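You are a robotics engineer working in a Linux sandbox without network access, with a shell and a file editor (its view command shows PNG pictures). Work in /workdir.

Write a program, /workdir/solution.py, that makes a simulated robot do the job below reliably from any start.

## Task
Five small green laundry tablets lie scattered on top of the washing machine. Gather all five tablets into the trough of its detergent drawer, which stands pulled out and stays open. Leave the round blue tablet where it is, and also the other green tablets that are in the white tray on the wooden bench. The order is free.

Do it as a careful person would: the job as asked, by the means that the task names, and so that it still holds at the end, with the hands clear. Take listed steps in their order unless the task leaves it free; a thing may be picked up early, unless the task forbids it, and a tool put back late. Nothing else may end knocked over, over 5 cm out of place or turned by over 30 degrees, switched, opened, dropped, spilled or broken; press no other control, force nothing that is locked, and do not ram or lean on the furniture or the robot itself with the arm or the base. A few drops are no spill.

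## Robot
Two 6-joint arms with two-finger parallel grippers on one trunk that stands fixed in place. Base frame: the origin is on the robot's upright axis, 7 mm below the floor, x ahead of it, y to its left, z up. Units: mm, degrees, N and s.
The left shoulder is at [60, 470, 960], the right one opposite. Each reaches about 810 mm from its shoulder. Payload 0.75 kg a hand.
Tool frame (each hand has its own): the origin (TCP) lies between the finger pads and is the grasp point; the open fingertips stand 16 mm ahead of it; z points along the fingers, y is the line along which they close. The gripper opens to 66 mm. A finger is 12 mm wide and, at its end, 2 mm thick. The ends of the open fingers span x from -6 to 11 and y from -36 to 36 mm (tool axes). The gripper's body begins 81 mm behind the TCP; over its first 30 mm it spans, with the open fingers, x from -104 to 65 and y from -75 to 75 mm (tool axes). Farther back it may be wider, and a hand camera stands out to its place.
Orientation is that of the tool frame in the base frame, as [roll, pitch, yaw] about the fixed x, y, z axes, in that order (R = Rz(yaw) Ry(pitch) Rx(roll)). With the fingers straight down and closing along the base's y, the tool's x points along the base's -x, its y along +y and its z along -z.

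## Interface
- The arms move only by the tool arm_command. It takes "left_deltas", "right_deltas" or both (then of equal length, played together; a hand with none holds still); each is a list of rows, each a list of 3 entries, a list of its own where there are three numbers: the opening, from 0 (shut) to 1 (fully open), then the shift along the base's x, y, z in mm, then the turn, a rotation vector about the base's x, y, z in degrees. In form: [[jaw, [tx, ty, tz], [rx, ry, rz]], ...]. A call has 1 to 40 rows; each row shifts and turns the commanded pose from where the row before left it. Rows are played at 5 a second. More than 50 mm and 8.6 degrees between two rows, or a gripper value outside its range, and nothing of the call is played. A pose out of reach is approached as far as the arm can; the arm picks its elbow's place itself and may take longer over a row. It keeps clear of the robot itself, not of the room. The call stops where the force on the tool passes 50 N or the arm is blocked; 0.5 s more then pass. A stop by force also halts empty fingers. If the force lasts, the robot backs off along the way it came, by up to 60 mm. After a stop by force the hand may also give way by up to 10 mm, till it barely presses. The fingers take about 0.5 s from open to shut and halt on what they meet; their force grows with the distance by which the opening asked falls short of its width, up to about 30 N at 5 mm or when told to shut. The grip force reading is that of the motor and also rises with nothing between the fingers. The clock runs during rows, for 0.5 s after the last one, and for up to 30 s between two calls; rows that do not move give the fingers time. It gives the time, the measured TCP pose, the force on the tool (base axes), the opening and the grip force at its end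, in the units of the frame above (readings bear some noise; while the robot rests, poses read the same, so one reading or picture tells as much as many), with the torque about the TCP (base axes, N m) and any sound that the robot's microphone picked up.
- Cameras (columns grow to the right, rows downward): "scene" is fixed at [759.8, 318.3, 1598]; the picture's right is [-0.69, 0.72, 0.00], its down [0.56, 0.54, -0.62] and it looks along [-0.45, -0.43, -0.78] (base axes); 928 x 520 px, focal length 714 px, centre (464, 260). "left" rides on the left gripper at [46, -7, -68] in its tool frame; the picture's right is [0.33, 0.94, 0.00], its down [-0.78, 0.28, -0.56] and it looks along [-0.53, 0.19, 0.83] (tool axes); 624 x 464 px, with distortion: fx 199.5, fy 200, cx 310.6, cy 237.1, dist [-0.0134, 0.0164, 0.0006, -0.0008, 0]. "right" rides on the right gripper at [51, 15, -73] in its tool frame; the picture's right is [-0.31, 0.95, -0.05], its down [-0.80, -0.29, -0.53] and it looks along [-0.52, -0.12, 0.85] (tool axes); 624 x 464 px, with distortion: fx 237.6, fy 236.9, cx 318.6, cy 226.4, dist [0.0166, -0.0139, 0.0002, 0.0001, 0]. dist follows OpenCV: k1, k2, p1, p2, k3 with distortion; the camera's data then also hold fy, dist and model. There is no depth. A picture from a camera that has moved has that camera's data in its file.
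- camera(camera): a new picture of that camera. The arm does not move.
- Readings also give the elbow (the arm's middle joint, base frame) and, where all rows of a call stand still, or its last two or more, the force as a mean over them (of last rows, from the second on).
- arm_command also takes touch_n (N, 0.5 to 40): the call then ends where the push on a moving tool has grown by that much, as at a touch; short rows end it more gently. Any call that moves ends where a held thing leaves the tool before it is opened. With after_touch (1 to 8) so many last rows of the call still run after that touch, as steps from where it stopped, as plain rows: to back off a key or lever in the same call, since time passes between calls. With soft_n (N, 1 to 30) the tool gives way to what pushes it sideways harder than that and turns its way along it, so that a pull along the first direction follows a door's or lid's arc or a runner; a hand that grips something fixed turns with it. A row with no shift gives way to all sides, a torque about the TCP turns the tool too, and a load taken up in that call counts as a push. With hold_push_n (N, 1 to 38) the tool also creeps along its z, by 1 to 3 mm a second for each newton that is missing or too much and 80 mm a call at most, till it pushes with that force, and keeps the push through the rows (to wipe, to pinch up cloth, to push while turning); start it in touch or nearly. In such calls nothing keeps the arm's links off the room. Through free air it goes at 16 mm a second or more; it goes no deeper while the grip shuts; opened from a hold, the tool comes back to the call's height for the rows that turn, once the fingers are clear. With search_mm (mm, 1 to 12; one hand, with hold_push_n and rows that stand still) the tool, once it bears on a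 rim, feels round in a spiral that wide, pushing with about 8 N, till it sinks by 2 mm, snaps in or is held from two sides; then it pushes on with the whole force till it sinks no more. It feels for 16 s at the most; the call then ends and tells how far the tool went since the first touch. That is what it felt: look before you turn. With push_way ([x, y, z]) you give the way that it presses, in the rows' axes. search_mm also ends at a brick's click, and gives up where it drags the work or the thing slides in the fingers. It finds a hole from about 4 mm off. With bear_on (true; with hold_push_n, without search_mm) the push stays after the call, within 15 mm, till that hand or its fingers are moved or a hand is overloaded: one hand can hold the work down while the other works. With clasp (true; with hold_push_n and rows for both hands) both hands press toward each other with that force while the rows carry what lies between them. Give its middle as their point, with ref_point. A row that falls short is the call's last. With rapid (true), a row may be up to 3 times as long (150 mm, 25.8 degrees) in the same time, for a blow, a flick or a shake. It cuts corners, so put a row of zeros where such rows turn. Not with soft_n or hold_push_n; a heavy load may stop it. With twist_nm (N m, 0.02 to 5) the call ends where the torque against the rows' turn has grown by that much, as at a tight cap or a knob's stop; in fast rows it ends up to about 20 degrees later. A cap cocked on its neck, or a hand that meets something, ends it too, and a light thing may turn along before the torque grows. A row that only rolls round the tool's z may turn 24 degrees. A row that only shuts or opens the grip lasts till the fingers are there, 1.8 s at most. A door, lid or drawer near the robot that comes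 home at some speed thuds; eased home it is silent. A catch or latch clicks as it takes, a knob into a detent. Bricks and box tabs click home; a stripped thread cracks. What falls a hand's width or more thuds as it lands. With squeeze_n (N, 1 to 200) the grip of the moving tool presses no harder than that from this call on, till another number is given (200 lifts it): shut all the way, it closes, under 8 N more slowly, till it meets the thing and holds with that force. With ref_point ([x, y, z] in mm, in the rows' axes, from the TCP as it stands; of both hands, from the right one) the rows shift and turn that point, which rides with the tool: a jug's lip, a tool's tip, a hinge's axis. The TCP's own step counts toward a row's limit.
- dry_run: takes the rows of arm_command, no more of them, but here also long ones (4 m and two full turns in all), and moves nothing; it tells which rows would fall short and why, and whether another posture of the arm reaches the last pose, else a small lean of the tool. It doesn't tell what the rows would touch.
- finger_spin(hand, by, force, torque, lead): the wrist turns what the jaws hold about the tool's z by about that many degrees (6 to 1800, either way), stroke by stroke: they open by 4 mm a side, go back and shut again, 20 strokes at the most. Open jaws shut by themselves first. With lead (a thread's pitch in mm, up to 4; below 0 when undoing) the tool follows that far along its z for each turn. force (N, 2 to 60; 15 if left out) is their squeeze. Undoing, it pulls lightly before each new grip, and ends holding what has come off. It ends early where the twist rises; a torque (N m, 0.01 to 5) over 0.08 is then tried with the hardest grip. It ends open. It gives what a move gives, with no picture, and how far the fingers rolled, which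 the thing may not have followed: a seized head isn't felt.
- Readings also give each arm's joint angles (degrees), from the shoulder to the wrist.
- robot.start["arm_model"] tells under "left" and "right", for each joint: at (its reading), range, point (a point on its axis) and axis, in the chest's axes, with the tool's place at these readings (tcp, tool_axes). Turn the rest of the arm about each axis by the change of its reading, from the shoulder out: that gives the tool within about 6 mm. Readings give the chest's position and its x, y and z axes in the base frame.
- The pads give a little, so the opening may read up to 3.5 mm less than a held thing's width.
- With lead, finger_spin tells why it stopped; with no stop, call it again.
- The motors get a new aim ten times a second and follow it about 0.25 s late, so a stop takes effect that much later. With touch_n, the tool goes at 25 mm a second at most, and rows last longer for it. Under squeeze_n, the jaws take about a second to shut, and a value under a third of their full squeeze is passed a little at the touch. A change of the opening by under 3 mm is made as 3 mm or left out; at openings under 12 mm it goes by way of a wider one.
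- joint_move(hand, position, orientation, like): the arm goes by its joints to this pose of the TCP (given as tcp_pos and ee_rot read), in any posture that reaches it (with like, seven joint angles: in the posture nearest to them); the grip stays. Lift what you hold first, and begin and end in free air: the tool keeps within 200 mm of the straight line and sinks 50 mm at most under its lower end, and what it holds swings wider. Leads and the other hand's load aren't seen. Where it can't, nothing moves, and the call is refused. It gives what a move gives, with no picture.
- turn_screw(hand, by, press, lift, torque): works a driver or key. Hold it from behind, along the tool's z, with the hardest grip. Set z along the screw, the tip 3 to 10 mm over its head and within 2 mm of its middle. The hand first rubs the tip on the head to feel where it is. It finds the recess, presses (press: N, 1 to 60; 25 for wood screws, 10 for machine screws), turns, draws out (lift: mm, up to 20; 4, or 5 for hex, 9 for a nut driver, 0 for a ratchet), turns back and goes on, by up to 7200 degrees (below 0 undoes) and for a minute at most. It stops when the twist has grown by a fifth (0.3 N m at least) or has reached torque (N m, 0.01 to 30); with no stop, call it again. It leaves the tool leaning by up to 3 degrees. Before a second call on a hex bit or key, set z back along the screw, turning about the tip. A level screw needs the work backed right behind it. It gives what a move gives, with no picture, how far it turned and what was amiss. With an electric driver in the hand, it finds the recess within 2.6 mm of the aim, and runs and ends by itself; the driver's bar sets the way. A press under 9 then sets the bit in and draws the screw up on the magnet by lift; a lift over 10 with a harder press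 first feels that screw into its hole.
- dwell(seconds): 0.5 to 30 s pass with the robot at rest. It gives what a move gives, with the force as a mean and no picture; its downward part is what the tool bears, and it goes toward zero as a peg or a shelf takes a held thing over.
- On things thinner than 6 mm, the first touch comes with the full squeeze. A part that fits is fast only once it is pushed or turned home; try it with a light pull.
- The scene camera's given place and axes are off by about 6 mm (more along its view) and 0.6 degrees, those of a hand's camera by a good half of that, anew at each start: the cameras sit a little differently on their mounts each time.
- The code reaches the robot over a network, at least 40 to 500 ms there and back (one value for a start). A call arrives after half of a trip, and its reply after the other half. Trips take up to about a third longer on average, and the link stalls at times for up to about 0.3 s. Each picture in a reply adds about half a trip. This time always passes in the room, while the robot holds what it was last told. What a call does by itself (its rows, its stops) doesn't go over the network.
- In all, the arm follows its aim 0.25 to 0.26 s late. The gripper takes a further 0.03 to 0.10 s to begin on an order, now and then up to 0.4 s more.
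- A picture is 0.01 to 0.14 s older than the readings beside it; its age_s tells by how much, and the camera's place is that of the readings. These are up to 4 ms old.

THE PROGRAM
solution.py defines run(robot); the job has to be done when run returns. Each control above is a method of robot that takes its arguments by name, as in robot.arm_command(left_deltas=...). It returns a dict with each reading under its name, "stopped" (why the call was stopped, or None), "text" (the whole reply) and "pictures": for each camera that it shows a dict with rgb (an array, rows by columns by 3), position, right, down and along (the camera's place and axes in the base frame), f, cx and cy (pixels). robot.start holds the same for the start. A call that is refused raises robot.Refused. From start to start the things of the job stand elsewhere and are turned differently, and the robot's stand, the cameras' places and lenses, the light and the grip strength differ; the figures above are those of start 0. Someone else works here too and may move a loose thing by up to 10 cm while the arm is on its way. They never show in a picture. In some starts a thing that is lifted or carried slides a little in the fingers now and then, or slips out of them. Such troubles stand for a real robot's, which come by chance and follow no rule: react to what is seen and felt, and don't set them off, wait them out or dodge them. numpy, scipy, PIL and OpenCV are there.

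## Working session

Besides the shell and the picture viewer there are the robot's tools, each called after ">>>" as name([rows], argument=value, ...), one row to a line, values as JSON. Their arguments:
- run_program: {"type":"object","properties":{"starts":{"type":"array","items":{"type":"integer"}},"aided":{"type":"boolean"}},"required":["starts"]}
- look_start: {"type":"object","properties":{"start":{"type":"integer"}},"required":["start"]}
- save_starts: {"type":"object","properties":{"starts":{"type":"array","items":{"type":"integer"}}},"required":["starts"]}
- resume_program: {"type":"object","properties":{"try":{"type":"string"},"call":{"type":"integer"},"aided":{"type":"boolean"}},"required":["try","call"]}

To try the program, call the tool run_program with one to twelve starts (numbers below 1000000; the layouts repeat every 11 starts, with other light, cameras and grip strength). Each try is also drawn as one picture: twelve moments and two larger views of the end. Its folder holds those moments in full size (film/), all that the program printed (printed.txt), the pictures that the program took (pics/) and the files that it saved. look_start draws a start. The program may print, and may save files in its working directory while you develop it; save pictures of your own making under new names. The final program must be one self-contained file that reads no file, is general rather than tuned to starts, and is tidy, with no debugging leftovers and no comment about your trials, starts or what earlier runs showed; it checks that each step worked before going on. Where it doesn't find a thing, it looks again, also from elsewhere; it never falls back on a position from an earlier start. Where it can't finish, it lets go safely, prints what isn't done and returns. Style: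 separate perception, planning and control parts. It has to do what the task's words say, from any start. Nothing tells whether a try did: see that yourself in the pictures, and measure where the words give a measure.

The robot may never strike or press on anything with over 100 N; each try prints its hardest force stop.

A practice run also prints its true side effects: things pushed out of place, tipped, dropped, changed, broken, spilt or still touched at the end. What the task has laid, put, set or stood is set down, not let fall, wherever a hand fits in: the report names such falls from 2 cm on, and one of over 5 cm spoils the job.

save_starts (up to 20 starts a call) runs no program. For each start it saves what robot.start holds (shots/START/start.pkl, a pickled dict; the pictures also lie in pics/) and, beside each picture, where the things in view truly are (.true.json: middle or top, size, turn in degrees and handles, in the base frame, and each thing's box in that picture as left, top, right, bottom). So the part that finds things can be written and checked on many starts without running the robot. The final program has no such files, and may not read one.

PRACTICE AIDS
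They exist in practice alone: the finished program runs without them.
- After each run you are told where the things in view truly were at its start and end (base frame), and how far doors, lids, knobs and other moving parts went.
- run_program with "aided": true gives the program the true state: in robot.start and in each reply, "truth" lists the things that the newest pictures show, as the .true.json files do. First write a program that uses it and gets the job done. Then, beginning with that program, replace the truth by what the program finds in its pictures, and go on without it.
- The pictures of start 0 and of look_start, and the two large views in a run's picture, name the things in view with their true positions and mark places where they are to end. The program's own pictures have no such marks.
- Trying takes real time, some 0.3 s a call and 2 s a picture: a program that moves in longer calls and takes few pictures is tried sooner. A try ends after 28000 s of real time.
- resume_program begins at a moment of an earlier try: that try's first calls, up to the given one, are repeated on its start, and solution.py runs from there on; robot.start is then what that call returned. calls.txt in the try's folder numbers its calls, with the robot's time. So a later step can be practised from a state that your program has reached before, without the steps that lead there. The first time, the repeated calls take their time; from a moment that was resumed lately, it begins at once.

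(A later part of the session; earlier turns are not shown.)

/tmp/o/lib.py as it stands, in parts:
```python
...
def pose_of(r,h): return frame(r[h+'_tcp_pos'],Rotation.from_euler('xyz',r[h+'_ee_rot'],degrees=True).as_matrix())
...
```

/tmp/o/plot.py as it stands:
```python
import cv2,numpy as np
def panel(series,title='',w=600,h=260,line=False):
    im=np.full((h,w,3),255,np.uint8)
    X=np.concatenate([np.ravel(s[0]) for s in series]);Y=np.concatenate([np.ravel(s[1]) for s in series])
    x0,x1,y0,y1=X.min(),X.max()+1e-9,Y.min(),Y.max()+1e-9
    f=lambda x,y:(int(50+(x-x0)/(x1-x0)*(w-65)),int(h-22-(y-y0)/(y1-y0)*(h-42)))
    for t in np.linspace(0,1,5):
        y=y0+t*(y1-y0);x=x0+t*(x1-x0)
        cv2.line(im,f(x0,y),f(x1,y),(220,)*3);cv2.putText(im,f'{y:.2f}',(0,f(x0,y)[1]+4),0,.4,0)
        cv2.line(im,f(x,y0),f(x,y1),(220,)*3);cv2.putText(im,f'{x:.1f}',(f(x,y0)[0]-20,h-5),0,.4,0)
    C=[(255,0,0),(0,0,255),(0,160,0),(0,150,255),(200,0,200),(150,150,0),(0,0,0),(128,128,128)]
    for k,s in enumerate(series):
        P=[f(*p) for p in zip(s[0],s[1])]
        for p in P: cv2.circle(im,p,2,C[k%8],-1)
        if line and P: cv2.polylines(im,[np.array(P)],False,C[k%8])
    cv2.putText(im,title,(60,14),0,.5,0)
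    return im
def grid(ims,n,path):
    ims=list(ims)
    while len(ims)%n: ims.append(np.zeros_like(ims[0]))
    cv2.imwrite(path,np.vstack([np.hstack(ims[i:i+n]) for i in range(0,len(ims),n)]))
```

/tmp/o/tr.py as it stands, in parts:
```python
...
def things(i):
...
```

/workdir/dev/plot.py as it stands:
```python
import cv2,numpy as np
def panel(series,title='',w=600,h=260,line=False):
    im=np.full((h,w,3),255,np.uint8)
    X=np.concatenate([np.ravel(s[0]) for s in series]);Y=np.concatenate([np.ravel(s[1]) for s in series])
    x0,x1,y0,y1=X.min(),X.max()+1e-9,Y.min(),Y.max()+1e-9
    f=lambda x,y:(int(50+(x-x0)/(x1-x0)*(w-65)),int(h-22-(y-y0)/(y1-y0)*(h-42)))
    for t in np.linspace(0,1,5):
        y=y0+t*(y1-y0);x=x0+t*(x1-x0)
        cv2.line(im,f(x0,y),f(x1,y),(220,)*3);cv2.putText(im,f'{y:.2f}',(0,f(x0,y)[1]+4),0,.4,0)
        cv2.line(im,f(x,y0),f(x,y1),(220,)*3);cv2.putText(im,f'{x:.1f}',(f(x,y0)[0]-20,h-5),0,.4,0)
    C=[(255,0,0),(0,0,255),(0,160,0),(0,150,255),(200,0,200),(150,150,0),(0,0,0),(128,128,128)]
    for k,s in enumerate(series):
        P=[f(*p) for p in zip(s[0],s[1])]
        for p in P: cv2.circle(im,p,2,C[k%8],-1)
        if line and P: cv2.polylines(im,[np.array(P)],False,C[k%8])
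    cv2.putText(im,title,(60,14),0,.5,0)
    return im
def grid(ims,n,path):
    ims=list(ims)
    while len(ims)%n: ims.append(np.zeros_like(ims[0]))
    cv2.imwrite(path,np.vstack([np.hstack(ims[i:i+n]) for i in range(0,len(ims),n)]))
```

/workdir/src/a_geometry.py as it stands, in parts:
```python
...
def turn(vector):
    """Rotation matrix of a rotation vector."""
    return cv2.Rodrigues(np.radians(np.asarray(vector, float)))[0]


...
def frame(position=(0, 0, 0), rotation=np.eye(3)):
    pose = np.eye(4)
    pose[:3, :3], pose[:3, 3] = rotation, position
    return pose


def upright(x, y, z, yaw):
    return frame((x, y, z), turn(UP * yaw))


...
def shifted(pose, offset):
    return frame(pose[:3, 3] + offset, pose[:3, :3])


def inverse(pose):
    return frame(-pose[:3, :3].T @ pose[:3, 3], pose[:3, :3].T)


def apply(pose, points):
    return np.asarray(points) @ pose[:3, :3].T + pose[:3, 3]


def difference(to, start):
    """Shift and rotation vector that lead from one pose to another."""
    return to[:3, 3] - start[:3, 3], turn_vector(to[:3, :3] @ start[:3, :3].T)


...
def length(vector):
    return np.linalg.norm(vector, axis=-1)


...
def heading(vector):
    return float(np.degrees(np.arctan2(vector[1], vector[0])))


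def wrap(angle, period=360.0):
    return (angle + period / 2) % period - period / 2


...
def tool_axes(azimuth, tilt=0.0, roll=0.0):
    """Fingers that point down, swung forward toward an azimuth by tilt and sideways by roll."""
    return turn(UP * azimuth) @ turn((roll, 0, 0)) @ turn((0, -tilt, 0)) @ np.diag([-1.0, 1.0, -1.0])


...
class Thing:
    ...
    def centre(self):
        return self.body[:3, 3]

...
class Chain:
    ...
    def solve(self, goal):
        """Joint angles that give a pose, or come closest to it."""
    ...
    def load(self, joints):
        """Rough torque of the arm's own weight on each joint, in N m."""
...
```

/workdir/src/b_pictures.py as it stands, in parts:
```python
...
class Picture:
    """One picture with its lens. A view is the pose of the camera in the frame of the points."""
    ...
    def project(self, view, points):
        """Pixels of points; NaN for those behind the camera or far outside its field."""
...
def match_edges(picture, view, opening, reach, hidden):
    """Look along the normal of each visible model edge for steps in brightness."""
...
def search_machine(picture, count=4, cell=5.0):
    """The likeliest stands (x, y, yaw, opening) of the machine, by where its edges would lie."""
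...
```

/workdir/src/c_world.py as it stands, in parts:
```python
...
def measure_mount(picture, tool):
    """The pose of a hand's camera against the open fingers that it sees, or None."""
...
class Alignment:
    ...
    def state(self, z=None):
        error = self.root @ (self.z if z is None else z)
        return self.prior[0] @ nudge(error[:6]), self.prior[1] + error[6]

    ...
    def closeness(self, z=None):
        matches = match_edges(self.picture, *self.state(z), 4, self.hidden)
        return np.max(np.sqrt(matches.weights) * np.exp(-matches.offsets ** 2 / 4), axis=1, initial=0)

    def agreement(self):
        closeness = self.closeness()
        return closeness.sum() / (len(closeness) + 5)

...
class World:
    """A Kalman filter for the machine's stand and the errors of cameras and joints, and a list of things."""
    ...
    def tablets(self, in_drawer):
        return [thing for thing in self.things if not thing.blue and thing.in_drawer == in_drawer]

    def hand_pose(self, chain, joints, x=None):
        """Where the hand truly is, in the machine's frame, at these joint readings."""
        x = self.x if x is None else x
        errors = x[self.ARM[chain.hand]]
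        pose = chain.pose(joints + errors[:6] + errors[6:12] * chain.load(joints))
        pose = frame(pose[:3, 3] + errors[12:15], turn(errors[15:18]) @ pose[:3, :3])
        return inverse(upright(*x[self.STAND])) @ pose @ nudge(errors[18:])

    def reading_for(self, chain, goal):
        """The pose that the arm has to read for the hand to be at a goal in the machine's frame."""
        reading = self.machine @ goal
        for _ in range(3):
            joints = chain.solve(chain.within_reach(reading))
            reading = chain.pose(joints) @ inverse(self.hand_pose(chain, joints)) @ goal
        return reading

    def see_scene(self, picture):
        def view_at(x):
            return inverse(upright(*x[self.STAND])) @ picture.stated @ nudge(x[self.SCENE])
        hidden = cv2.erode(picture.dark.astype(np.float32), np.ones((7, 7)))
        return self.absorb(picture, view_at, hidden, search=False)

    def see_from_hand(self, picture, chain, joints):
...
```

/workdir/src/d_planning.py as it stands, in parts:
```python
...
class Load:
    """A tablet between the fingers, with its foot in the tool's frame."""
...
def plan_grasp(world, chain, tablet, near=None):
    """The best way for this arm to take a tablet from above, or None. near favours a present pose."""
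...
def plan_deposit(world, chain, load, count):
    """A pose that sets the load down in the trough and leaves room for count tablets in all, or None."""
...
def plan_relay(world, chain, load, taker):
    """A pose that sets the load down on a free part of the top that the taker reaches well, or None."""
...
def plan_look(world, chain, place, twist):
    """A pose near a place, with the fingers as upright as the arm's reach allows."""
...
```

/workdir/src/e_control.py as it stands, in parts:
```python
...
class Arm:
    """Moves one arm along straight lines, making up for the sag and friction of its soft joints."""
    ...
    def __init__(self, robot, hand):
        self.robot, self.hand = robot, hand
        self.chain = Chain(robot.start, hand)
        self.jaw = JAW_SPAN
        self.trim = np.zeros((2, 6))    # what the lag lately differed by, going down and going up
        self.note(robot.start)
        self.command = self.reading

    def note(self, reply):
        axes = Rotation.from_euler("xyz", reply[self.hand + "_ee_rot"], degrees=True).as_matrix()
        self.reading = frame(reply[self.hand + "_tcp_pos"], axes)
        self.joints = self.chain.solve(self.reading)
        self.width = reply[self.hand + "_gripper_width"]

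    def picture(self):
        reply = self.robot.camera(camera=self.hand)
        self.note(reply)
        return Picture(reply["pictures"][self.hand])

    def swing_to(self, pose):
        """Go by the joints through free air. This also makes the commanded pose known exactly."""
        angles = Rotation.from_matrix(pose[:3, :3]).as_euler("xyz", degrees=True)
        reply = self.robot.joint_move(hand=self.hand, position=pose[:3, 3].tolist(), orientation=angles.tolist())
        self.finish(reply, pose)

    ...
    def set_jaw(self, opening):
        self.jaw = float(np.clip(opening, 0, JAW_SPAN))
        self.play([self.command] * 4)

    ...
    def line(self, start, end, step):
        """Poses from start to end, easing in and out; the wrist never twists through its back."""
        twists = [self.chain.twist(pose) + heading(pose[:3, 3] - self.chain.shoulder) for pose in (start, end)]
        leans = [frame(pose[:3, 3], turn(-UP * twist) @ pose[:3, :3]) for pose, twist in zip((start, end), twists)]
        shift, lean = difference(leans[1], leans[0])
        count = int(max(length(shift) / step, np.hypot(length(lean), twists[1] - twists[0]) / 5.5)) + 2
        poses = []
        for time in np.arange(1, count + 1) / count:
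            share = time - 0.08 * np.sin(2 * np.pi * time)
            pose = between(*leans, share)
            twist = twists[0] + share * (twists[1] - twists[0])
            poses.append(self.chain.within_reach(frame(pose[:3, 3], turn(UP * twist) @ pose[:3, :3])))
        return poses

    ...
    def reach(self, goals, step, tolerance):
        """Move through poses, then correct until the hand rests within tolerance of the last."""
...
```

```bash
cd /workdir && cat > src/f_job.py <<'E'
# ======================================================================================
# The job
# ======================================================================================

HOVER = 45.0                # the hand looks at a tablet from this far over its grasp
CARRY = 36.0                # a carried tablet is this far over the top
STEEPEST_FOR_DRAWER = 35    # a tablet taken at more of a slant is first moved nearer


class GiveUp(Exception):
    """The job can't be finished."""


class Job:
    """The arm nearer to the drawer fills it; the other one hands over the tablets beyond its reach."""

    def __init__(self, robot):
        self.robot = robot
        self.arms = [Arm(robot, hand) for hand in HANDS]
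        self.world = self.filler = self.helper = None
        self.active = None      # the one arm that is away from its rest
        self.load = None
        self.surveyed = set()
        self.misses = []        # where attempts have failed

    # ---------------------------------------------------------------- moving

    def pose(self, arm):
        return self.world.hand_pose(arm.chain, arm.joints)

    def go(self, arm, *poses, step=24.0, tolerance=np.inf):
        return arm.reach([self.world.reading_for(arm.chain, pose) for pose in poses], step, tolerance)

    def rise(self, arm, height=65.0):
        pose = self.pose(arm)
        if pose[2, 3] < height - 10:
            self.go(arm, shifted(pose, UP * (height - pose[2, 3])), step=12.0)

    def rest(self, arm, aside=0.0):
        """Draw an arm back to its own side, high over the work."""
        shoulder = arm.chain.shoulder
        pose = frame(shoulder + (240, np.sign(shoulder[1]) * (aside - 50), 160), tool_axes(0))
        if arm is self.active:
            self.rise(arm)
            arm.reach([pose], 35.0, np.inf)
            self.active = None
        arm.swing_to(pose)

    def use(self, arm):
        """Clear the way for an arm; the first time, let it find its bearings over the machine's front."""
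        if self.active not in (None, arm):
            self.rest(self.active)
        self.active = arm
        if arm in self.surveyed:
            return
        side = np.clip(apply(inverse(self.world.machine), arm.chain.shoulder)[1], -220, 0)
        middle = -self.world.opening / 2
        if arm is self.filler:
            views = [((middle, 0, 170), 0), ((middle, 0, 90), 35), ((20, -40, 110), -25)]
        else:
            views = [((-50, side, 170), 0), ((-30, side + 50, 100), 25), ((30, side, 110), -30)]
        spare = [((x - 20, y - 30, z + 40), -twist - 15) for (x, y, z), twist in views]
        good = 0
        for place, twist in views + spare:
            good += self.look_from(arm, place, twist)
            if good == len(views):
                break
        if good < 2:
            raise GiveUp(f"the {arm.hand} hand's camera doesn't find the machine")
        self.surveyed.add(arm)

    # ---------------------------------------------------------------- looking

    def scene_picture(self):
        return Picture(self.robot.camera(camera="scene")["pictures"]["scene"])

    def look(self, arm):
        picture = arm.picture()
        good = self.world.see_from_hand(picture, arm.chain, arm.joints) > 0
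        show(self, arm.hand, good)  # DEV
        return good

    def look_from(self, arm, place, twist):
        arm.jaw = JAW_SPAN
        self.go(arm, plan_look(self.world, arm.chain, place, twist))
        return self.look(arm)

    def find_machine(self):
        mounts = {arm.hand: measure_mount(Picture(self.robot.start["pictures"][arm.hand]), arm.reading)
                  for arm in self.arms}
        for aside in (0.0, 150.0, -150.0):
            for arm in self.arms:
                self.rest(arm, aside)
                if mounts[arm.hand] is None:
                    picture = arm.picture()
                    mounts[arm.hand] = measure_mount(picture, arm.reading)
            picture = self.scene_picture()
            score, stand = search_machine(picture)[0]
            self.world = World(stand, mounts)
            if score > 38 and self.world.see_scene(picture) > 0.55:
                show(self, "scene", score)  # DEV
                trough = apply(self.world.machine, (-self.world.opening / 2, 0, FLOOR))
                self.filler, self.helper = sorted(self.arms, key=lambda arm: length(arm.chain.shoulder - trough))
                return
        raise GiveUp("the washing machine's open drawer isn't to be seen")

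    def find_again(self, tablet, within):
        """The tablet on the top that now lies nearest to where this one did."""
        near = [other for other in self.world.tablets(False) if length(other.centre - tablet.centre) < within]
        return min(near, key=lambda other: length(other.centre - tablet.centre), default=None)

    def search(self):
        """Look into the drawer and over the top, till a tablet turns up on it or all are in the drawer."""
        middle = -self.world.opening / 2
        views = [((middle - 20, 0, 80), twist) for twist in (0, 50, -50)]
        views += [((x, y, 140), twist) for y in (0, -170, -340) for x, twist in ((30, 25), (150, -25))]
        for place, twist in views:
            position = apply(self.world.machine, place)
            arm = self.filler if place[0] < 0 else min(self.arms, key=lambda a: length(a.chain.shoulder - position))
            self.use(arm)
            seen = self.look_from(arm, place, twist)
            if self.world.tablets(False) or (seen and len(self.world.tablets(True)) >= TABLET_COUNT):
                return

    # ---------------------------------------------------------------- handling

    def holds(self, arm):
        if self.load and abs(arm.width - self.load.width + 1) > 6:
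            log("LOST", arm.width, self.pose(arm)[:3, 3])  # DEV
            self.load = None
        return self.load is not None

    def pick(self, arm, tablet):
        """Take a tablet and lift it. Tells whether it is held."""
        arm.jaw, near = JAW_SPAN, None
        for _ in range(5):
            grasp = tablet and plan_grasp(self.world, arm.chain, tablet, near)
            if not grasp:
                return False
            hover = shifted(grasp.pose, UP * HOVER)
            if near is not None and np.all(length(np.array(difference(hover, near))) < (20, 15)):
                break
            self.go(arm, hover)
            if not self.look(arm):
                return False
            tablet, near = self.find_again(tablet, 45), self.pose(arm)
        else:
            return False
        log("grasp", arm.hand, grasp.pose, "m", grasp.merit, "w", grasp.width)  # DEV
        arm.jaw = grasp.opening
        self.go(arm, shifted(grasp.pose, UP * 22), step=8.0, tolerance=3.0)
        self.go(arm, grasp.pose, step=6.0, tolerance=1.8)
        self.look(arm)
        hand, tablet = self.pose(arm), self.find_again(tablet, 7)
        if tablet is None:
            return False
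        yaw = heading(tablet.foot[:3, 0])
        foot = inverse(hand) @ upright(*tablet.foot[:3, 3], yaw - wrap(yaw - heading(hand[:3, 1]), 90))
        log("  at", hand, "foot", foot[:3, 3])  # DEV
        foot[1, 3] = 0
        arm.set_jaw(0)
        log("  width", arm.width)  # DEV
        self.load = Load(replace(tablet, foot=foot), grasp.width, grasp.tilt)
        if not self.holds(arm):
            arm.set_jaw(grasp.opening)
            return False
        self.world.things.remove(tablet)
        self.go(arm, shifted(hand, UP * CARRY), step=10.0)
        snap(self, arm)  # DEV
        return self.holds(arm)

    def set_down(self, arm, pose, way):
        """Carry the load along a way to a pose, let go there and look at the result."""
        log("down", arm.hand, pose)  # DEV
        self.go(arm, *way, shifted(pose, UP * 30), step=16.0, tolerance=2.5)
        snap(self, arm)  # DEV
        if not self.holds(arm):
            return False
        self.go(arm, pose, step=6.0, tolerance=2.5)
        log("  at", self.pose(arm))  # DEV
        foot = self.pose(arm) @ self.load.tablet.foot
        level = FLOOR if foot[2, 3] < RIM else 0.0
        self.world.things.append(replace(self.load.tablet, foot=upright(*foot[:2, 3], level, heading(foot[:3, 0])), blur=8))
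        arm.set_jaw(self.load.width + RELEASE_GAP)
        self.load = None
        self.rise(arm)
        arm.set_jaw(JAW_SPAN)
        self.look(arm)
        return True

    def deposit(self, arm):
        pose = plan_deposit(self.world, arm.chain, self.load, max(1, TABLET_COUNT - len(self.world.tablets(True))))
        if pose is None:
            raise GiveUp("there is no room for the hand in the drawer")
        # The way leads over the top and then along the drawer, so a tablet that slips stays within reach.
        over = shifted(pose, UP * (CARRY - FLOOR))
        gate = frame((35, 0.5 * over[1, 3], over[2, 3]), over[:3, :3])
        return self.set_down(arm, pose, [gate, over])

    def relay(self, arm):
        pose = plan_relay(self.world, arm.chain, self.load, self.filler.chain)
        if pose is None:
            raise GiveUp("there is no free place on the top")
        return self.set_down(arm, pose, [shifted(pose, UP * CARRY)])

    def advance(self, tablet):
        """Bring a tablet into the drawer or nearer to it. Tells whether that worked."""
        grasps = {arm: plan_grasp(self.world, arm.chain, tablet) for arm in (self.filler, self.helper)}
        easy = grasps[self.filler] and grasps[self.filler].tilt <= STEEPEST_FOR_DRAWER and grasps[self.filler].merit > 0
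        arm = self.filler if easy else max(grasps, key=lambda a: grasps[a].merit if grasps[a] else -np.inf)
        self.use(arm)
        if not self.pick(arm, self.find_again(tablet, 45)):
            return False
        if arm is self.filler and self.load.tilt <= STEEPEST_FOR_DRAWER + 5:
            return self.deposit(arm)
        return self.relay(arm)

    def recover(self):
        """After a miss: lift the hand clear and see how things lie now."""
        arm = self.active
        self.rise(arm)
        arm.set_jaw(JAW_SPAN)
        self.look(arm)

    def work(self):
        self.find_machine()
        self.use(self.filler)
        for _ in range(8 * TABLET_COUNT):
            self.world.see_scene(self.scene_picture())
            show(self, "scene", 1)  # DEV
            if not self.world.tablets(False):
                self.search()
            if not self.world.tablets(False):
                return
            tablet = min(self.world.tablets(False), key=lambda t: length(t.centre) + 200 * sum(
                length(t.centre - place) < 25 for place in self.misses))
            try:
                done = self.advance(tablet)
            except Stopped as stop:
                log("STOPPED", stop)  # DEV
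                done = False
            if not done:
                log("MISS")  # DEV
                self.misses.append(tablet.centre)
                if len(self.misses) > 5:
                    raise GiveUp("too many misses")
                self.recover()


def run(robot):
    job = Job(robot)
    try:
        job.work()
    except GiveUp as reason:
        print("Not done:", reason)
    if job.active:
        job.rest(job.active)
    print(len(job.world.tablets(True)), "in the drawer")
E
cat > dev/hooks.py <<'E'


# DEV hooks
import pickle, time
_n=[0];_f=open('log.txt','w');_rec=[];_t0=time.time()
def _s(a):
    if isinstance(a,np.ndarray) and a.shape==(4,4):
        az=heading(a[:3,1])-90;R=turn(-UP*az)@a[:3,:3];return f"({a[0,3]:.0f},{a[1,3]:.0f},{a[2,3]:.1f} a{wrap(az):.0f} t{np.degrees(np.arcsin(R[0,2])):.0f} r{np.degrees(np.arcsin(R[2,1])):.0f})"
    if isinstance(a,np.ndarray): return '['+' '.join(f'{v:.1f}'.replace('.0','') for v in a.ravel())+']'
    return f'{a:.1f}' if isinstance(a,float) else str(a)
def log(*a):
    t=f'{_n[0]} '+' '.join(map(_s,a));_f.write(t+'\n');_f.flush()
    if str(a[0]).isupper(): print(t[:110])
def overlay(fit):
    p=fit.picture;v,o=fit.state();im=p.rgb[...,::-1].astype(np.uint8).copy();m=match_edges(p,v,o,4,fit.hidden);c=fit.closeness()
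    for q,k in zip(m.pixels,c): cv2.circle(im,(int(q[0]+.5),int(q[1]+.5)),1,(0,160,0) if k>.4 else (0,0,255),-1)
    for t in fit.things:
        px=p.project(v,apply(t.body,BLUE_HULL if t.blue else TABLET_HULL))
        if np.isfinite(px).all(): cv2.polylines(im,[cv2.convexHull(np.int32(px+.5))],True,(0,0,255) if t.face else (255,0,255))
    return im
def show(job,cam,good):
    w=job.world;im=overlay(w.fit);cv2.putText(im,f'{_n[0]} {cam}',(5,25),0,.8,(0,255,255),2);cv2.imwrite(f'o{_n[0]:03d}.jpg',im)
    log('look' if good else 'BADLOOK',cam,f'a{w.fit.agreement():.2f} z{length(w.fit.z):.1f} o{w.opening:.0f}',' '.join(f"{'B' if t.blue else 'D' if t.in_drawer else 'T'}{'f%d'%t.face if t.face else ''}({t.centre[0]:.0f},{t.centre[1]:.0f})" for t in sorted(w.things,key=lambda t:t.centre[0])))
def snap(job,arm):
    p=arm.picture();im=p.rgb[...,::-1].astype(np.uint8).copy()
    if job.load: cv2.polylines(im,[cv2.convexHull(np.int32(p.project(job.world.mounts[arm.hand],apply(job.load.tablet.body,TABLET_HULL))+.5))],True,(255,0,255))
    cv2.putText(im,f'{_n[0]} held',(5,25),0,.8,(0,255,255),2);cv2.imwrite(f'o{_n[0]:03d}.jpg',im);log('  snap',arm.width)
class _Spy:
    def __init__(s,r): s.r=r;s.start=r.start;s.Refused=r.Refused;s.F=0
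    def __getattr__(s,k):
        def f(**a):
            r=getattr(s.r,k)(**a);_n[0]+=1;_rec.append((k,a,{x:y for x,y in r.items() if x!='pictures'}))
            s.F=max(s.F,*[length(np.array(r[h+'_wrist_force'])) for h in HANDS])
            for l in r['text'].split('\n'):
                if 'sound' in l.lower() or 'heard' in l.lower(): log('SOUND',l)
            return r
        return f
_run=run
def run(robot):
    s=_Spy(robot)
    try: _run(s)
    finally:
        pickle.dump((dict(robot.start),_rec),open('rec.pkl','wb'));log('END',f"F{s.F:.0f} clock {_rec[-1][2]['clock']:.0f} real {time.time()-_t0:.0f}")
E
cat > build.py <<'E'
import glob,sys
t='\n\n'.join(open(f).read() for f in sorted(glob.glob('/workdir/src/*.py')))
if 'final' in sys.argv: t=''.join(l for l in t.splitlines(True) if not l.rstrip().endswith('# DEV'))
else: t+=open('/workdir/dev/hooks.py').read()
compile(t,'s','exec');open('/workdir/solution.py','w').write(t);print(t.count('\n'),'lines')
E
sed -i 's/for time in np.arange(1, count + 1) \/ count:/for moment in np.arange(1, count + 1) \/ count:/; s/share = time - 0.08 \* np.sin(2 \* np.pi \* time)/share = moment - 0.08 * np.sin(2 * np.pi * moment)/' src/e_control.py; python build.py
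```

```text
1468 lines
```

>>> run_program(starts=[0])

```text
start 0: the program crashed; ended at 4 s after 3 calls; force stops 0; side effects: none; picture: runs/007_start0/film.png
truly, at the start (base frame, mm): laundry tablet middle [485.0, 171.0, 877.0], turned 57.0 degrees; inside of the detergent drawer top [319.0, 103.0, 770.0], turned -83.0 degrees; laundry tablet middle [553.0, 75.0, 877.0], turned 39.0 degrees; laundry tablet middle [541.0, -18.0, 877.0], turned 46.0 degrees; laundry tablet middle [507.0, -163.0, 877.0], turned 132.0 degrees; laundry tablet middle [646.0, -106.0, 877.0], turned -40.0 degrees; detergent drawer middle [315.0, 103.0, 799.0], slid to 178.1 (shut 0.0, open 200.0); washing machine programme dial middle [399.0, -71.0, 810.0], turned to 0.0 degrees (shut 0.0, open 250.0); cistern tablet middle [614.0, 44.0, 878.0], turned -83.0 degrees; sponge middle [388.0, -504.0, 923.0]
truly, at the end (base frame, mm): laundry tablet middle [485.0, 171.0, 877.0], turned 57.0 degrees; inside of the detergent drawer top [319.0, 103.0, 770.0], turned -83.0 degrees; laundry tablet middle [553.0, 75.0, 877.0], turned 39.0 degrees; laundry tablet middle [541.0, -18.0, 877.0], turned 46.0 degrees; laundry tablet middle [507.0, -163.0, 877.0], turned 132.0 degrees; laundry tablet middle [646.0, -106.0, 877.0], turned -40.0 degrees; sponge middle [388.0, -504.0, 923.0]; laundry tablet middle [509.0, -485.0, 919.0], turned -83.0 degrees; laundry tablet middle [514.0, -529.0, 919.0], turned -74.0 degrees; pod tray middle [539.0, -526.0, 924.0], turned -83.0 degrees; laundry tablet middle [558.0, -479.0, 919.0], turned -56.0 degrees; laundry tablet middle [519.0, -574.0, 919.0], turned -65.0 degrees; laundry tablet middle [563.0, -524.0, 919.0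], turned -47.0 degrees; washing machine start button middle [439.0, -343.0, 797.0], slid to -0.0 (shut 0.0, open 3.0); nail brush middle [456.0, -680.0, 924.0], turned -39.0 degrees; laundry tablet middle [569.0, -568.0, 919.0], turned -38.0 degrees
truly, parts that move: detergent drawer slides from 0 (shut) to 200 (open) mm: 178.1 at the start, 178.1 to 178.1 on the way, 178.1 at the end; washing machine programme dial turns from 0 (shut) to 250 (open) degrees: 0 at the start, 0 to 0 on the way, 0 at the end; washing machine start button slides from 0 (shut) to 3 (open) mm: -0 at the start, -0 to -0 on the way, -0 at the end
Traceback (most recent call last):
  File "solution.py", line 1466, in run
    try: _run(s)
         ~~~~^^^
  File "solution.py", line 1420, in run
    job.work()
    ~~~~~~~~^^
  File "solution.py", line 1393, in work
    self.find_machine()
    ~~~~~~~~~~~~~~~~~^^
  File "solution.py", line 1264, in find_machine
    picture = self.scene_picture()
  File "solution.py", line 1242, in scene_picture
    return Picture(self.robot.camera(camera="scene")["pictures"]["scene"])
                   ~~~~~~~~~~~~~~~~~^^^^^^^^^^^^^^^^
  File "solution.py", line 1458, in f
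    s.F=max(s.F,*[length(np.array(r[h+'_wrist_force'])) for h in HANDS])
                                  ~^^^^^^^^^^^^^^^^^^
KeyError: 'left_wrist_force'

During handling of the above exception, another exception occurred:

Traceback (most recent call last):
  File "solution.py", line 1468, in run
    pickle.dump((dict(robot.start),_rec),open('rec.pkl','wb'));log('END',f"F{s.F:.0f} clock {_rec[-1][2]['clock']:.0f} real {time.time()-_t0:.0f}")
                                                                                             ~~~~~~~~~~~^^^^^^^^^
KeyError: 'clock'
```

```bash
cd /workdir && sed -i "s/np.array(r\[h+'_wrist_force'\])/np.array(r.get(h+'_wrist_force',[0]))/; s/clock {_rec\[-1\]\[2\]\['clock'\]:.0f} //" dev/hooks.py && wc -l src/* && python build.py; python - <<'E'
import pickle
st,rec=pickle.load(open('/workdir/runs/007_start0/rec.pkl','rb'));print(rec[-1][2].keys(), rec[-1][2]['text'][:300])
E
```

```text
  248 src/a_geometry.py
  395 src/b_pictures.py
  245 src/c_world.py
  157 src/d_planning.py
  112 src/e_control.py
  258 src/f_job.py
 1415 total
1468 lines
dict_keys(['stopped', 'text', 'taken']) taken
```

>>> run_program(starts=[0])

```text
start 0: the program crashed; ended at 15 s after 5 calls; force stops 0; side effects: none; picture: runs/008_start0/film.png
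truly, at the start (base frame, mm): laundry tablet middle [485.0, 171.0, 877.0], turned 57.0 degrees; inside of the detergent drawer top [319.0, 103.0, 770.0], turned -83.0 degrees; laundry tablet middle [553.0, 75.0, 877.0], turned 39.0 degrees; laundry tablet middle [541.0, -18.0, 877.0], turned 46.0 degrees; laundry tablet middle [507.0, -163.0, 877.0], turned 132.0 degrees; laundry tablet middle [646.0, -106.0, 877.0], turned -40.0 degrees; detergent drawer middle [315.0, 103.0, 799.0], slid to 178.1 (shut 0.0, open 200.0); washing machine programme dial middle [399.0, -71.0, 810.0], turned to 0.0 degrees (shut 0.0, open 250.0); cistern tablet middle [614.0, 44.0, 878.0], turned -83.0 degrees; sponge middle [388.0, -504.0, 923.0]
truly, at the end (base frame, mm): laundry tablet middle [485.0, 171.0, 877.0], turned 57.0 degrees; inside of the detergent drawer top [319.0, 103.0, 770.0], turned -83.0 degrees; laundry tablet middle [553.0, 75.0, 877.0], turned 39.0 degrees; laundry tablet middle [541.0, -18.0, 877.0], turned 46.0 degrees; laundry tablet middle [507.0, -163.0, 877.0], turned 132.0 degrees; laundry tablet middle [646.0, -106.0, 877.0], turned -40.0 degrees; sponge middle [388.0, -504.0, 923.0]; detergent drawer middle [315.0, 103.0, 799.0], slid to 178.1 (shut 0.0, open 200.0); laundry tablet middle [509.0, -485.0, 919.0], turned -83.0 degrees; washing machine programme dial middle [399.0, -71.0, 810.0], turned to 0.0 degrees (shut 0.0, open 250.0); laundry tablet middle [514.0, -529.0, 919.0], turned -74.0 degrees; pod tray middle [539.0, -526.0, 924.0], turned -83.0 degrees; laundry tablet middle [558.0, -479.0, 919.0], turned -56.0 degrees; laundry tablet middle [519.0, -574.0, 919.0], turned -65.0 degrees; cistern tablet middle [614.0, 44.0, 878.0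], turned -83.0 degrees; laundry tablet middle [563.0, -524.0, 919.0], turned -47.0 degrees
truly, parts that move: detergent drawer slides from 0 (shut) to 200 (open) mm: 178.1 at the start, 178.1 to 178.1 on the way, 178.1 at the end; washing machine programme dial turns from 0 (shut) to 250 (open) degrees: 0 at the start, 0 to 0 on the way, 0 at the end
5 END F18 real 21
Traceback (most recent call last):
  File "solution.py", line 1466, in run
    try: _run(s)
         ~~~~^^^
  File "solution.py", line 1420, in run
    job.work()
    ~~~~~~~~^^
  File "solution.py", line 1394, in work
    self.use(self.filler)
    ~~~~~~~~^^^^^^^^^^^^^
  File "solution.py", line 1232, in use
    good += self.look_from(arm, place, twist)
            ~~~~~~~~~~~~~~^^^^^^^^^^^^^^^^^^^
  File "solution.py", line 1253, in look_from
    return self.look(arm)
           ~~~~~~~~~^^^^^
  File "solution.py", line 1245, in look
    picture = arm.picture()
  File "solution.py", line 1089, in picture
    self.note(reply)
    ~~~~~~~~~^^^^^^^
  File "solution.py", line 1082, in note
    axes = Rotation.from_euler("xyz", reply[self.hand + "_ee_rot"], degrees=True).as_matrix()
                                      ~~~~~^^^^^^^^^^^^^^^^^^^^^^^
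KeyError: 'left_ee_rot'
```

```bash
cd /workdir && ls runs/008_start0/pics; cat runs/008_start0/pics/00[1-9]_left.json; echo; cd dev; python - <<'E'
from lib import *
import json
st,rec=pickle.load(open('/workdir/runs/008_start0/rec.pkl','rb'));print(rec[-2][2]['text'][:600])
m=inverse(pose_of(st,'left'))@Picture(st['pictures']['left']).stated
d=json.load(open(sorted(glob.glob('/workdir/runs/008_start0/pics/*_left.json'))[-1]));d['rgb']=np.zeros((9,9,3))
print(np.concatenate(difference(Picture(d).stated@inverse(m),pose_of(rec[-2][2],'left'))).round(2).tolist())
E
cat ../runs/008_start0/log.txt
```

```text
000_left.json
000_left.png
000_right.json
000_right.png
000_scene.json
000_scene.png
003_scene.json
003_scene.png
006_left.json
006_left.png
{"position": [290.4, 146.7, 1099.5], "right": [0.5573, 0.8303, 0.0005], "down": [0.6851, -0.4602, 0.5647], "along": [0.469, -0.3144, -0.8253], "f": 199.5, "cx": 310.6, "cy": 237.1, "fy": 200.0, "dist": [-0.0134, 0.0164, 0.0006, -0.0008, 0], "model": "radial", "age_s": 0.038}
clock: 14.6
left_tcp_pos: [322.2, 114.8, 1031.5]
left_ee_rot: [180.0, -0.1, 126.7]
left_wrist_force: [-9.5, 13.6, -6.3]
left_torque: [-0.36, -0.11, 0.04]
left_gripper_width: 66.0
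left_grip_force: 0.1
left_joint angles: [53.6, 16.4, 0.0, 73.5, 0.0, 90.2, 0.2]
left_elbow: [144.0, 356.2, 1231.0]
right_tcp_pos: [304.9, -417.9, 1114.0]
right_ee_rot: [-179.7, -1.3, -180.0]
right_wrist_force: [11.6, 3.8, 5.9]
right_torque: [0.14, -0.29, 0.02]
right_gripper_width: 66.0
right_grip_force: 0.1
right_joint angles: [12.0, -18.9, 0.0, 99.1, 0.0, 101.1, 11.9]
right_elbow: [20.1, -477.8, 1262.8]
left joints a
[0.08, 0.28, -0.2, -0.02, -0.04, -0.06]
3 look scene a0.85 z1.8 o180 T(66,-286) T(82,49) T(116,-146) T(139,-55) B(197,-93) T(212,-246)
4    miss left [-1.1 -0.6 -1.5] [2 0 2 0 -2 3] [1 1 -1 0.2 1 -1]
5 END F18 real 21
```

```bash
cd /workdir && python - <<'E'
e=open('src/e_control.py').read()
e=e.replace('''        reply = self.robot.camera(camera=self.hand)
        self.note(reply)
        return Picture(reply["pictures"][self.hand])
''','''        """A picture from the hand. Its camera's place also tells where the arm has come to rest."""
        picture = Picture(self.robot.camera(camera=self.hand)["pictures"][self.hand])
        self.reading = picture.stated @ inverse(self.stated_mount)
        self.joints = self.chain.solve(self.reading)
        return picture
''').replace('''        self.note(robot.start)
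''','''        self.note(robot.start)
        self.stated_mount = inverse(self.reading) @ Picture(robot.start["pictures"][hand]).stated
''')
open('src/e_control.py','w').write(e)
E
python build.py
```

```text
1471 lines
```

>>> run_program(starts=[0])

```text
start 0: the program ran to its end; ended at 354 s after 174 calls; force stops 0; side effects: none; picture: runs/009_start0/film.png
truly, at the start (base frame, mm): laundry tablet middle [485.0, 171.0, 877.0], turned 57.0 degrees; inside of the detergent drawer top [319.0, 103.0, 770.0], turned -83.0 degrees; laundry tablet middle [553.0, 75.0, 877.0], turned 39.0 degrees; laundry tablet middle [541.0, -18.0, 877.0], turned 46.0 degrees; laundry tablet middle [507.0, -163.0, 877.0], turned 132.0 degrees; laundry tablet middle [646.0, -106.0, 877.0], turned -40.0 degrees; detergent drawer middle [315.0, 103.0, 799.0], slid to 178.1 (shut 0.0, open 200.0); washing machine programme dial middle [399.0, -71.0, 810.0], turned to 0.0 degrees (shut 0.0, open 250.0); cistern tablet middle [614.0, 44.0, 878.0], turned -83.0 degrees; sponge middle [388.0, -504.0, 923.0]
truly, at the end (base frame, mm): laundry tablet middle [324.0, 60.0, 778.0], turned 96.0 degrees; inside of the detergent drawer top [319.0, 103.0, 770.0], turned -83.0 degrees; laundry tablet middle [279.0, 76.0, 778.0], turned -84.0 degrees; laundry tablet middle [305.0, 113.0, 778.0], turned -88.0 degrees; laundry tablet middle [360.0, 85.0, 778.0], turned 7.0 degrees; laundry tablet middle [360.0, 138.0, 778.0], turned -57.0 degrees; sponge middle [388.0, -504.0, 923.0]; laundry tablet middle [509.0, -485.0, 919.0], turned -83.0 degrees; laundry tablet middle [514.0, -529.0, 919.0], turned -74.0 degrees; pod tray middle [539.0, -526.0, 924.0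], turned -83.0 degrees; laundry tablet middle [558.0, -479.0, 919.0], turned -56.0 degrees; laundry tablet middle [519.0, -574.0, 919.0], turned -65.0 degrees; laundry tablet middle [563.0, -524.0, 919.0], turned -47.0 degrees; nail brush middle [456.0, -680.0, 924.0], turned -39.0 degrees; washing machine start button middle [439.0, -343.0, 797.0], slid to -0.0 (shut 0.0, open 3.0); laundry tablet middle [569.0, -568.0, 919.0], turned -38.0 degrees
truly, parts that move: detergent drawer slides from 0 (shut) to 200 (open) mm: 178.1 at the start, 178 to 178.1 on the way, 178 at the end; washing machine programme dial turns from 0 (shut) to 250 (open) degrees: 0 at the start, 0 to 0 on the way, 0 at the end; washing machine start button slides from 0 (shut) to 3 (open) mm: -0 at the start, -0 to -0 on the way, -0 at the end
112 MISS
117 MISS
162 MISS
167 MISS
5 in the drawer
174 END F33 real 450
```

```bash
cd /workdir/runs/009_start0 && sed -n 1,32p log.txt | cut -c1-130; echo ...; grep -v "   miss" log.txt | awk '$1>=96 && $1<=135' | cut -c1-150
```

```text
3 look scene a0.84 z1.8 o180 T(66,-286) T(82,49) T(116,-146) T(139,-55) B(197,-92) T(212,-246)
4    miss left [-1.2 -0.2 -1.3] [2 -1 4 -1 -3 0] [1 1 -1 0.2 1 -1]
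5 look left a0.77 z2.7 o179 T(66,-286) T(82,49) T(116,-146) T(139,-55) B(197,-92) T(212,-246)
6    miss left [0.9 0.2 -1.6] [-1 2 1 -1 -2 -2] [1 1 1 -1 -1 1]
7 look left a0.74 z1.4 o178 T(66,-286) T(82,49) T(116,-146) T(139,-55) B(197,-92) T(212,-246)
8    miss left [0.6 0.4 -1.2] [-0 2 -1 -1 0 -1] [-1 1 -1 1 1 -1]
9 look left a0.80 z0.9 o178 T(66,-286) T(82,49) T(116,-145) T(139,-55) B(197,-92) T(212,-246)
10 look scene a0.82 z0.7 o179 T(66,-285) T(82,49) T(116,-145) T(139,-55) B(197,-92) T(211,-246)
11    miss left [0.5 1.8 1.5] [-2 -4 4 -0 -3 -1] [-1 -1 1 -1 -1 -1]
12 look left a0.84 z1.0 o179 T(66,-285) T(82,47) T(116,-145) T(139,-55) B(197,-92) T(211,-246)
12 grasp left (80,45,20.0 a-130 t0 r0) m 8.1 w 28.0
13    miss left [-1.6 0.4 -2.7] [-0 3 0 2 3 -0] [1 1 1 0.8 -1 0.4]
14    miss left [1.3 -0.1 0.1] [-0 0 -1 -1 -2 1] [0.3 -1 -0.3 -1 -1 0.4]
15    miss left [-0.4 -1.4 1.4] [0 -3 2 3 -3 -1] [0.2 1 1 0.4 -1 -0.5]
16    miss left [0.1 -1.5 -0.1] [0 2 -4 3 2 -2] [-0.7 1 -1 -1 1 1]
17 look left a0.82 z0.4 o179 T(66,-285) T(82,48) T(116,-145) T(139,-55) B(197,-92) T(211,-246)
17   at (80,44,19.7 a-130 t0 r-0) foot [3.8 -1.6 19.7]
18   width 27.3
19    miss left [0.5 -0.6 -0.1] [0 3 -6 0 4 -0] [-0 -1 -1 0.9 1 -1]
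20   snap 27.3
20 down left (-90,-47,-75.9 a-90 t10 r0)
21    miss left [-1 -0.2 -0.4] [0 -1 3 3 -3 -4] [0 1 1 1 -1 -1]
22   snap 27.3
23    miss left [-1 0.9 -0.2] [0 0 -0 0 4 -1] [0 1 1 0.6 -1 -0.5]
23   at (-90,-46,-76.1 a-90 t10 r-0)
25    miss left [-0.3 -0.3 -0.1] [0 -0 0 1 -1 -0] [-0 -1 -1 -1 1 1]
27 look left a0.66 z1.0 o178 D(-89,-43) T(66,-285) T(116,-145) T(139,-55) B(197,-92) T(211,-246)
28 look scene a0.81 z0.8 o179 D(-90,-43) T(66,-286) T(116,-146) T(139,-55) B(197,-92) T(211,-246)
29    miss left [0.2 -0.2 -1.4] [0 2 -2 -0 1 2] [-1 1 -1 -1 1 1]
30 look left a0.74 z0.3 o179 D(-90,-43) T(66,-286) T(116,-146) T(140,-54) B(194,-90) T(211,-246)
30 grasp left (139,-53,22.1 a-58 t20 r0) m 5.9 w 36.0
31    miss left [-0.3 -0.3 -2.8] [0 4 -3 -0 2 1] [-0 1 1 0.1 -1 0.4]
...
98 look left a0.77 z0.6 o179 D(-134,-21) D(-102,12) D(-90,-42) T(40,-34) B(194,-93) T(211,-246)
98   at (38,-36,19.8 a-119 t0 r-0) foot [2.8 -0.1 19.8]
99   width 27.3
101   snap 27.3
101 down left (-49,-22,-79.1 a0 t0 r0)
104   snap 27.3
105   at (-49,-22,-80.1 a0 t-0 r0)
109 look left a0.78 z2.1 o178 D(-133,-22) D(-102,12) D(-89,-43) D(-51,-23) B(194,-93) T(211,-246)
110 look scene a0.82 z0.5 o178 D(-133,-22) D(-103,12) D(-89,-43) D(-51,-23) T(-29,-18) B(197,-92) T(211,-246)
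112 look left a0.80 z0.8 o178 D(-133,-22) D(-103,12) D(-90,-43) D(-52,-22) B(197,-92) T(211,-246)
112 MISS
114 look left a0.79 z0.6 o178 D(-133,-22) D(-103,12) D(-90,-43) D(-52,-22) B(197,-92) T(211,-246)
115 look scene a0.82 z0.5 o179 D(-133,-22) D(-103,13) D(-90,-43) D(-52,-22) T(-29,-16) B(197,-92) T(211,-246)
117 look left a0.81 z0.5 o179 D(-133,-22) D(-102,11) D(-90,-43) D(-52,-22) B(197,-92) T(211,-246)
117 MISS
119 look left a0.81 z0.4 o179 D(-133,-22) D(-102,11) D(-90,-43) D(-52,-22) B(197,-92) T(211,-246)
120 look scene a0.82 z0.4 o179 D(-133,-22) D(-103,13) D(-90,-43) D(-52,-22) T(-29,-16) B(197,-92) T(211,-246)
124 look right a0.78 z1.1 o179 D(-133,-22) D(-103,13) D(-90,-43) D(-52,-22) T(-29,-16) B(197,-92) T(211,-248)
124 grasp right (207,-252,22.0 a43 t40 r0) m 3.8 w 36.0
127 look right a0.75 z0.7 o179 D(-133,-22) D(-103,13) D(-90,-43) D(-52,-22) T(-29,-16) B(197,-92) T(212,-248)
127   at (206,-252,21.6 a43 t40 r0) foot [8.9 -1 20.8]
128   width 35.1
130   snap 35.1
130 down right (43,-38,21.7 a75 t40 r0)
135   snap 35.1
```

View /workdir/runs/009_start0/film.png

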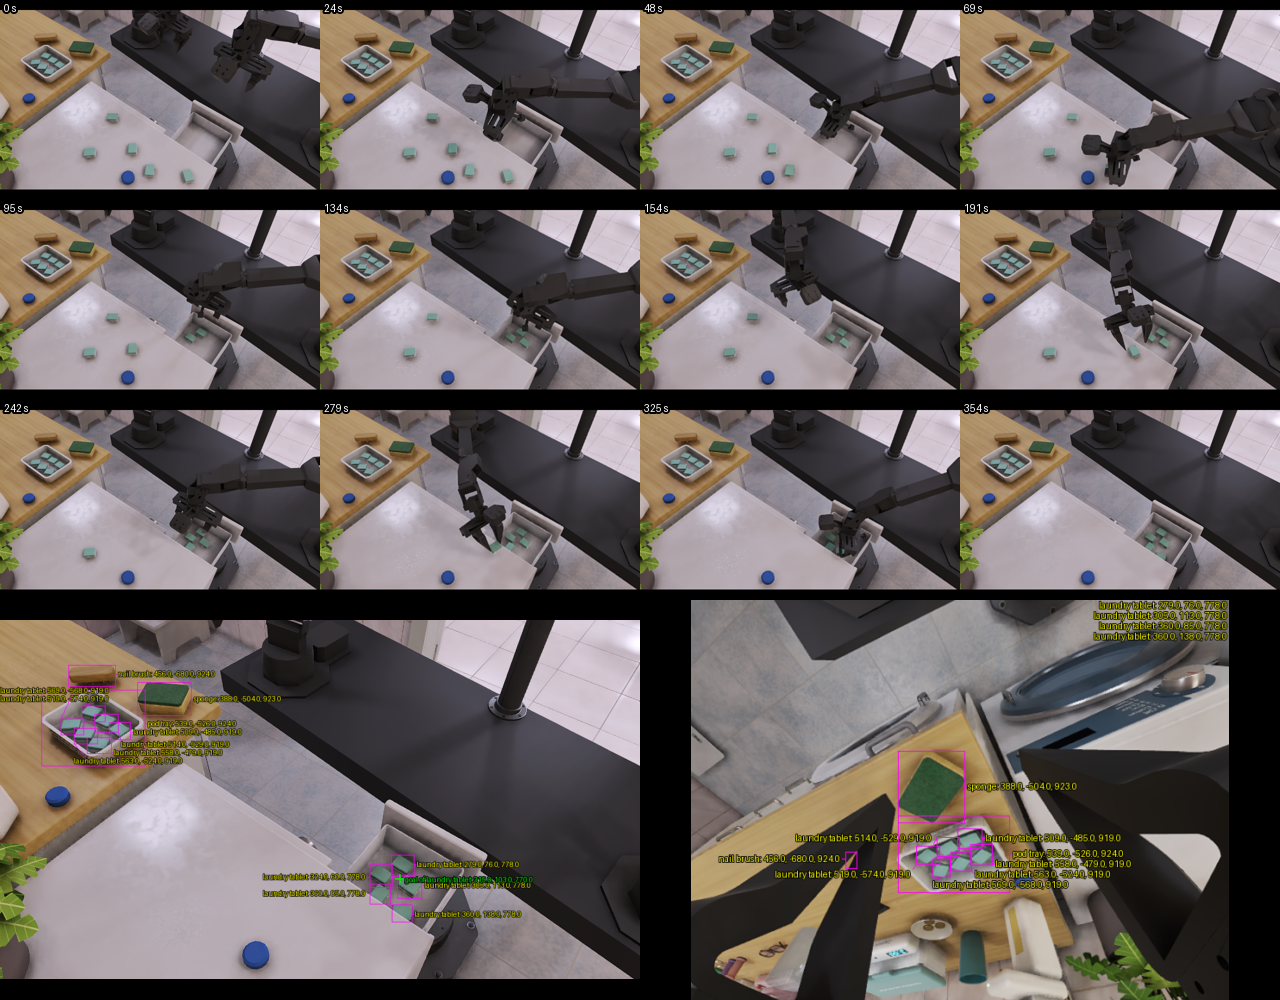

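```bash
cd /workdir && cat > dev/ov.py <<'E'
import sys,glob,cv2
sys.path.insert(0,'/workdir/dev')
from plot import grid
ims=[]
for a in sys.argv[1:]:
    if '_' in a: d=sorted(glob.glob('/workdir/runs/*'+a))[-1];continue
    im=cv2.imread(f'{d}/o{int(a):03d}.jpg');ims.append(cv2.resize(im,(520,387),interpolation=cv2.INTER_AREA))
grid(ims,min(3,len(ims)),'/tmp/p.png')
E
ls runs/009_start0/o*.jpg | tail -12 | xargs -n1 basename | tr '\n' ' '; python dev/ov.py 009_start0 12 17 22 127 130 109
```

```text
o149.jpg o152.jpg o154.jpg o159.jpg o160.jpg o162.jpg o164.jpg o165.jpg o167.jpg o169.jpg o170.jpg o172.jpg 
```

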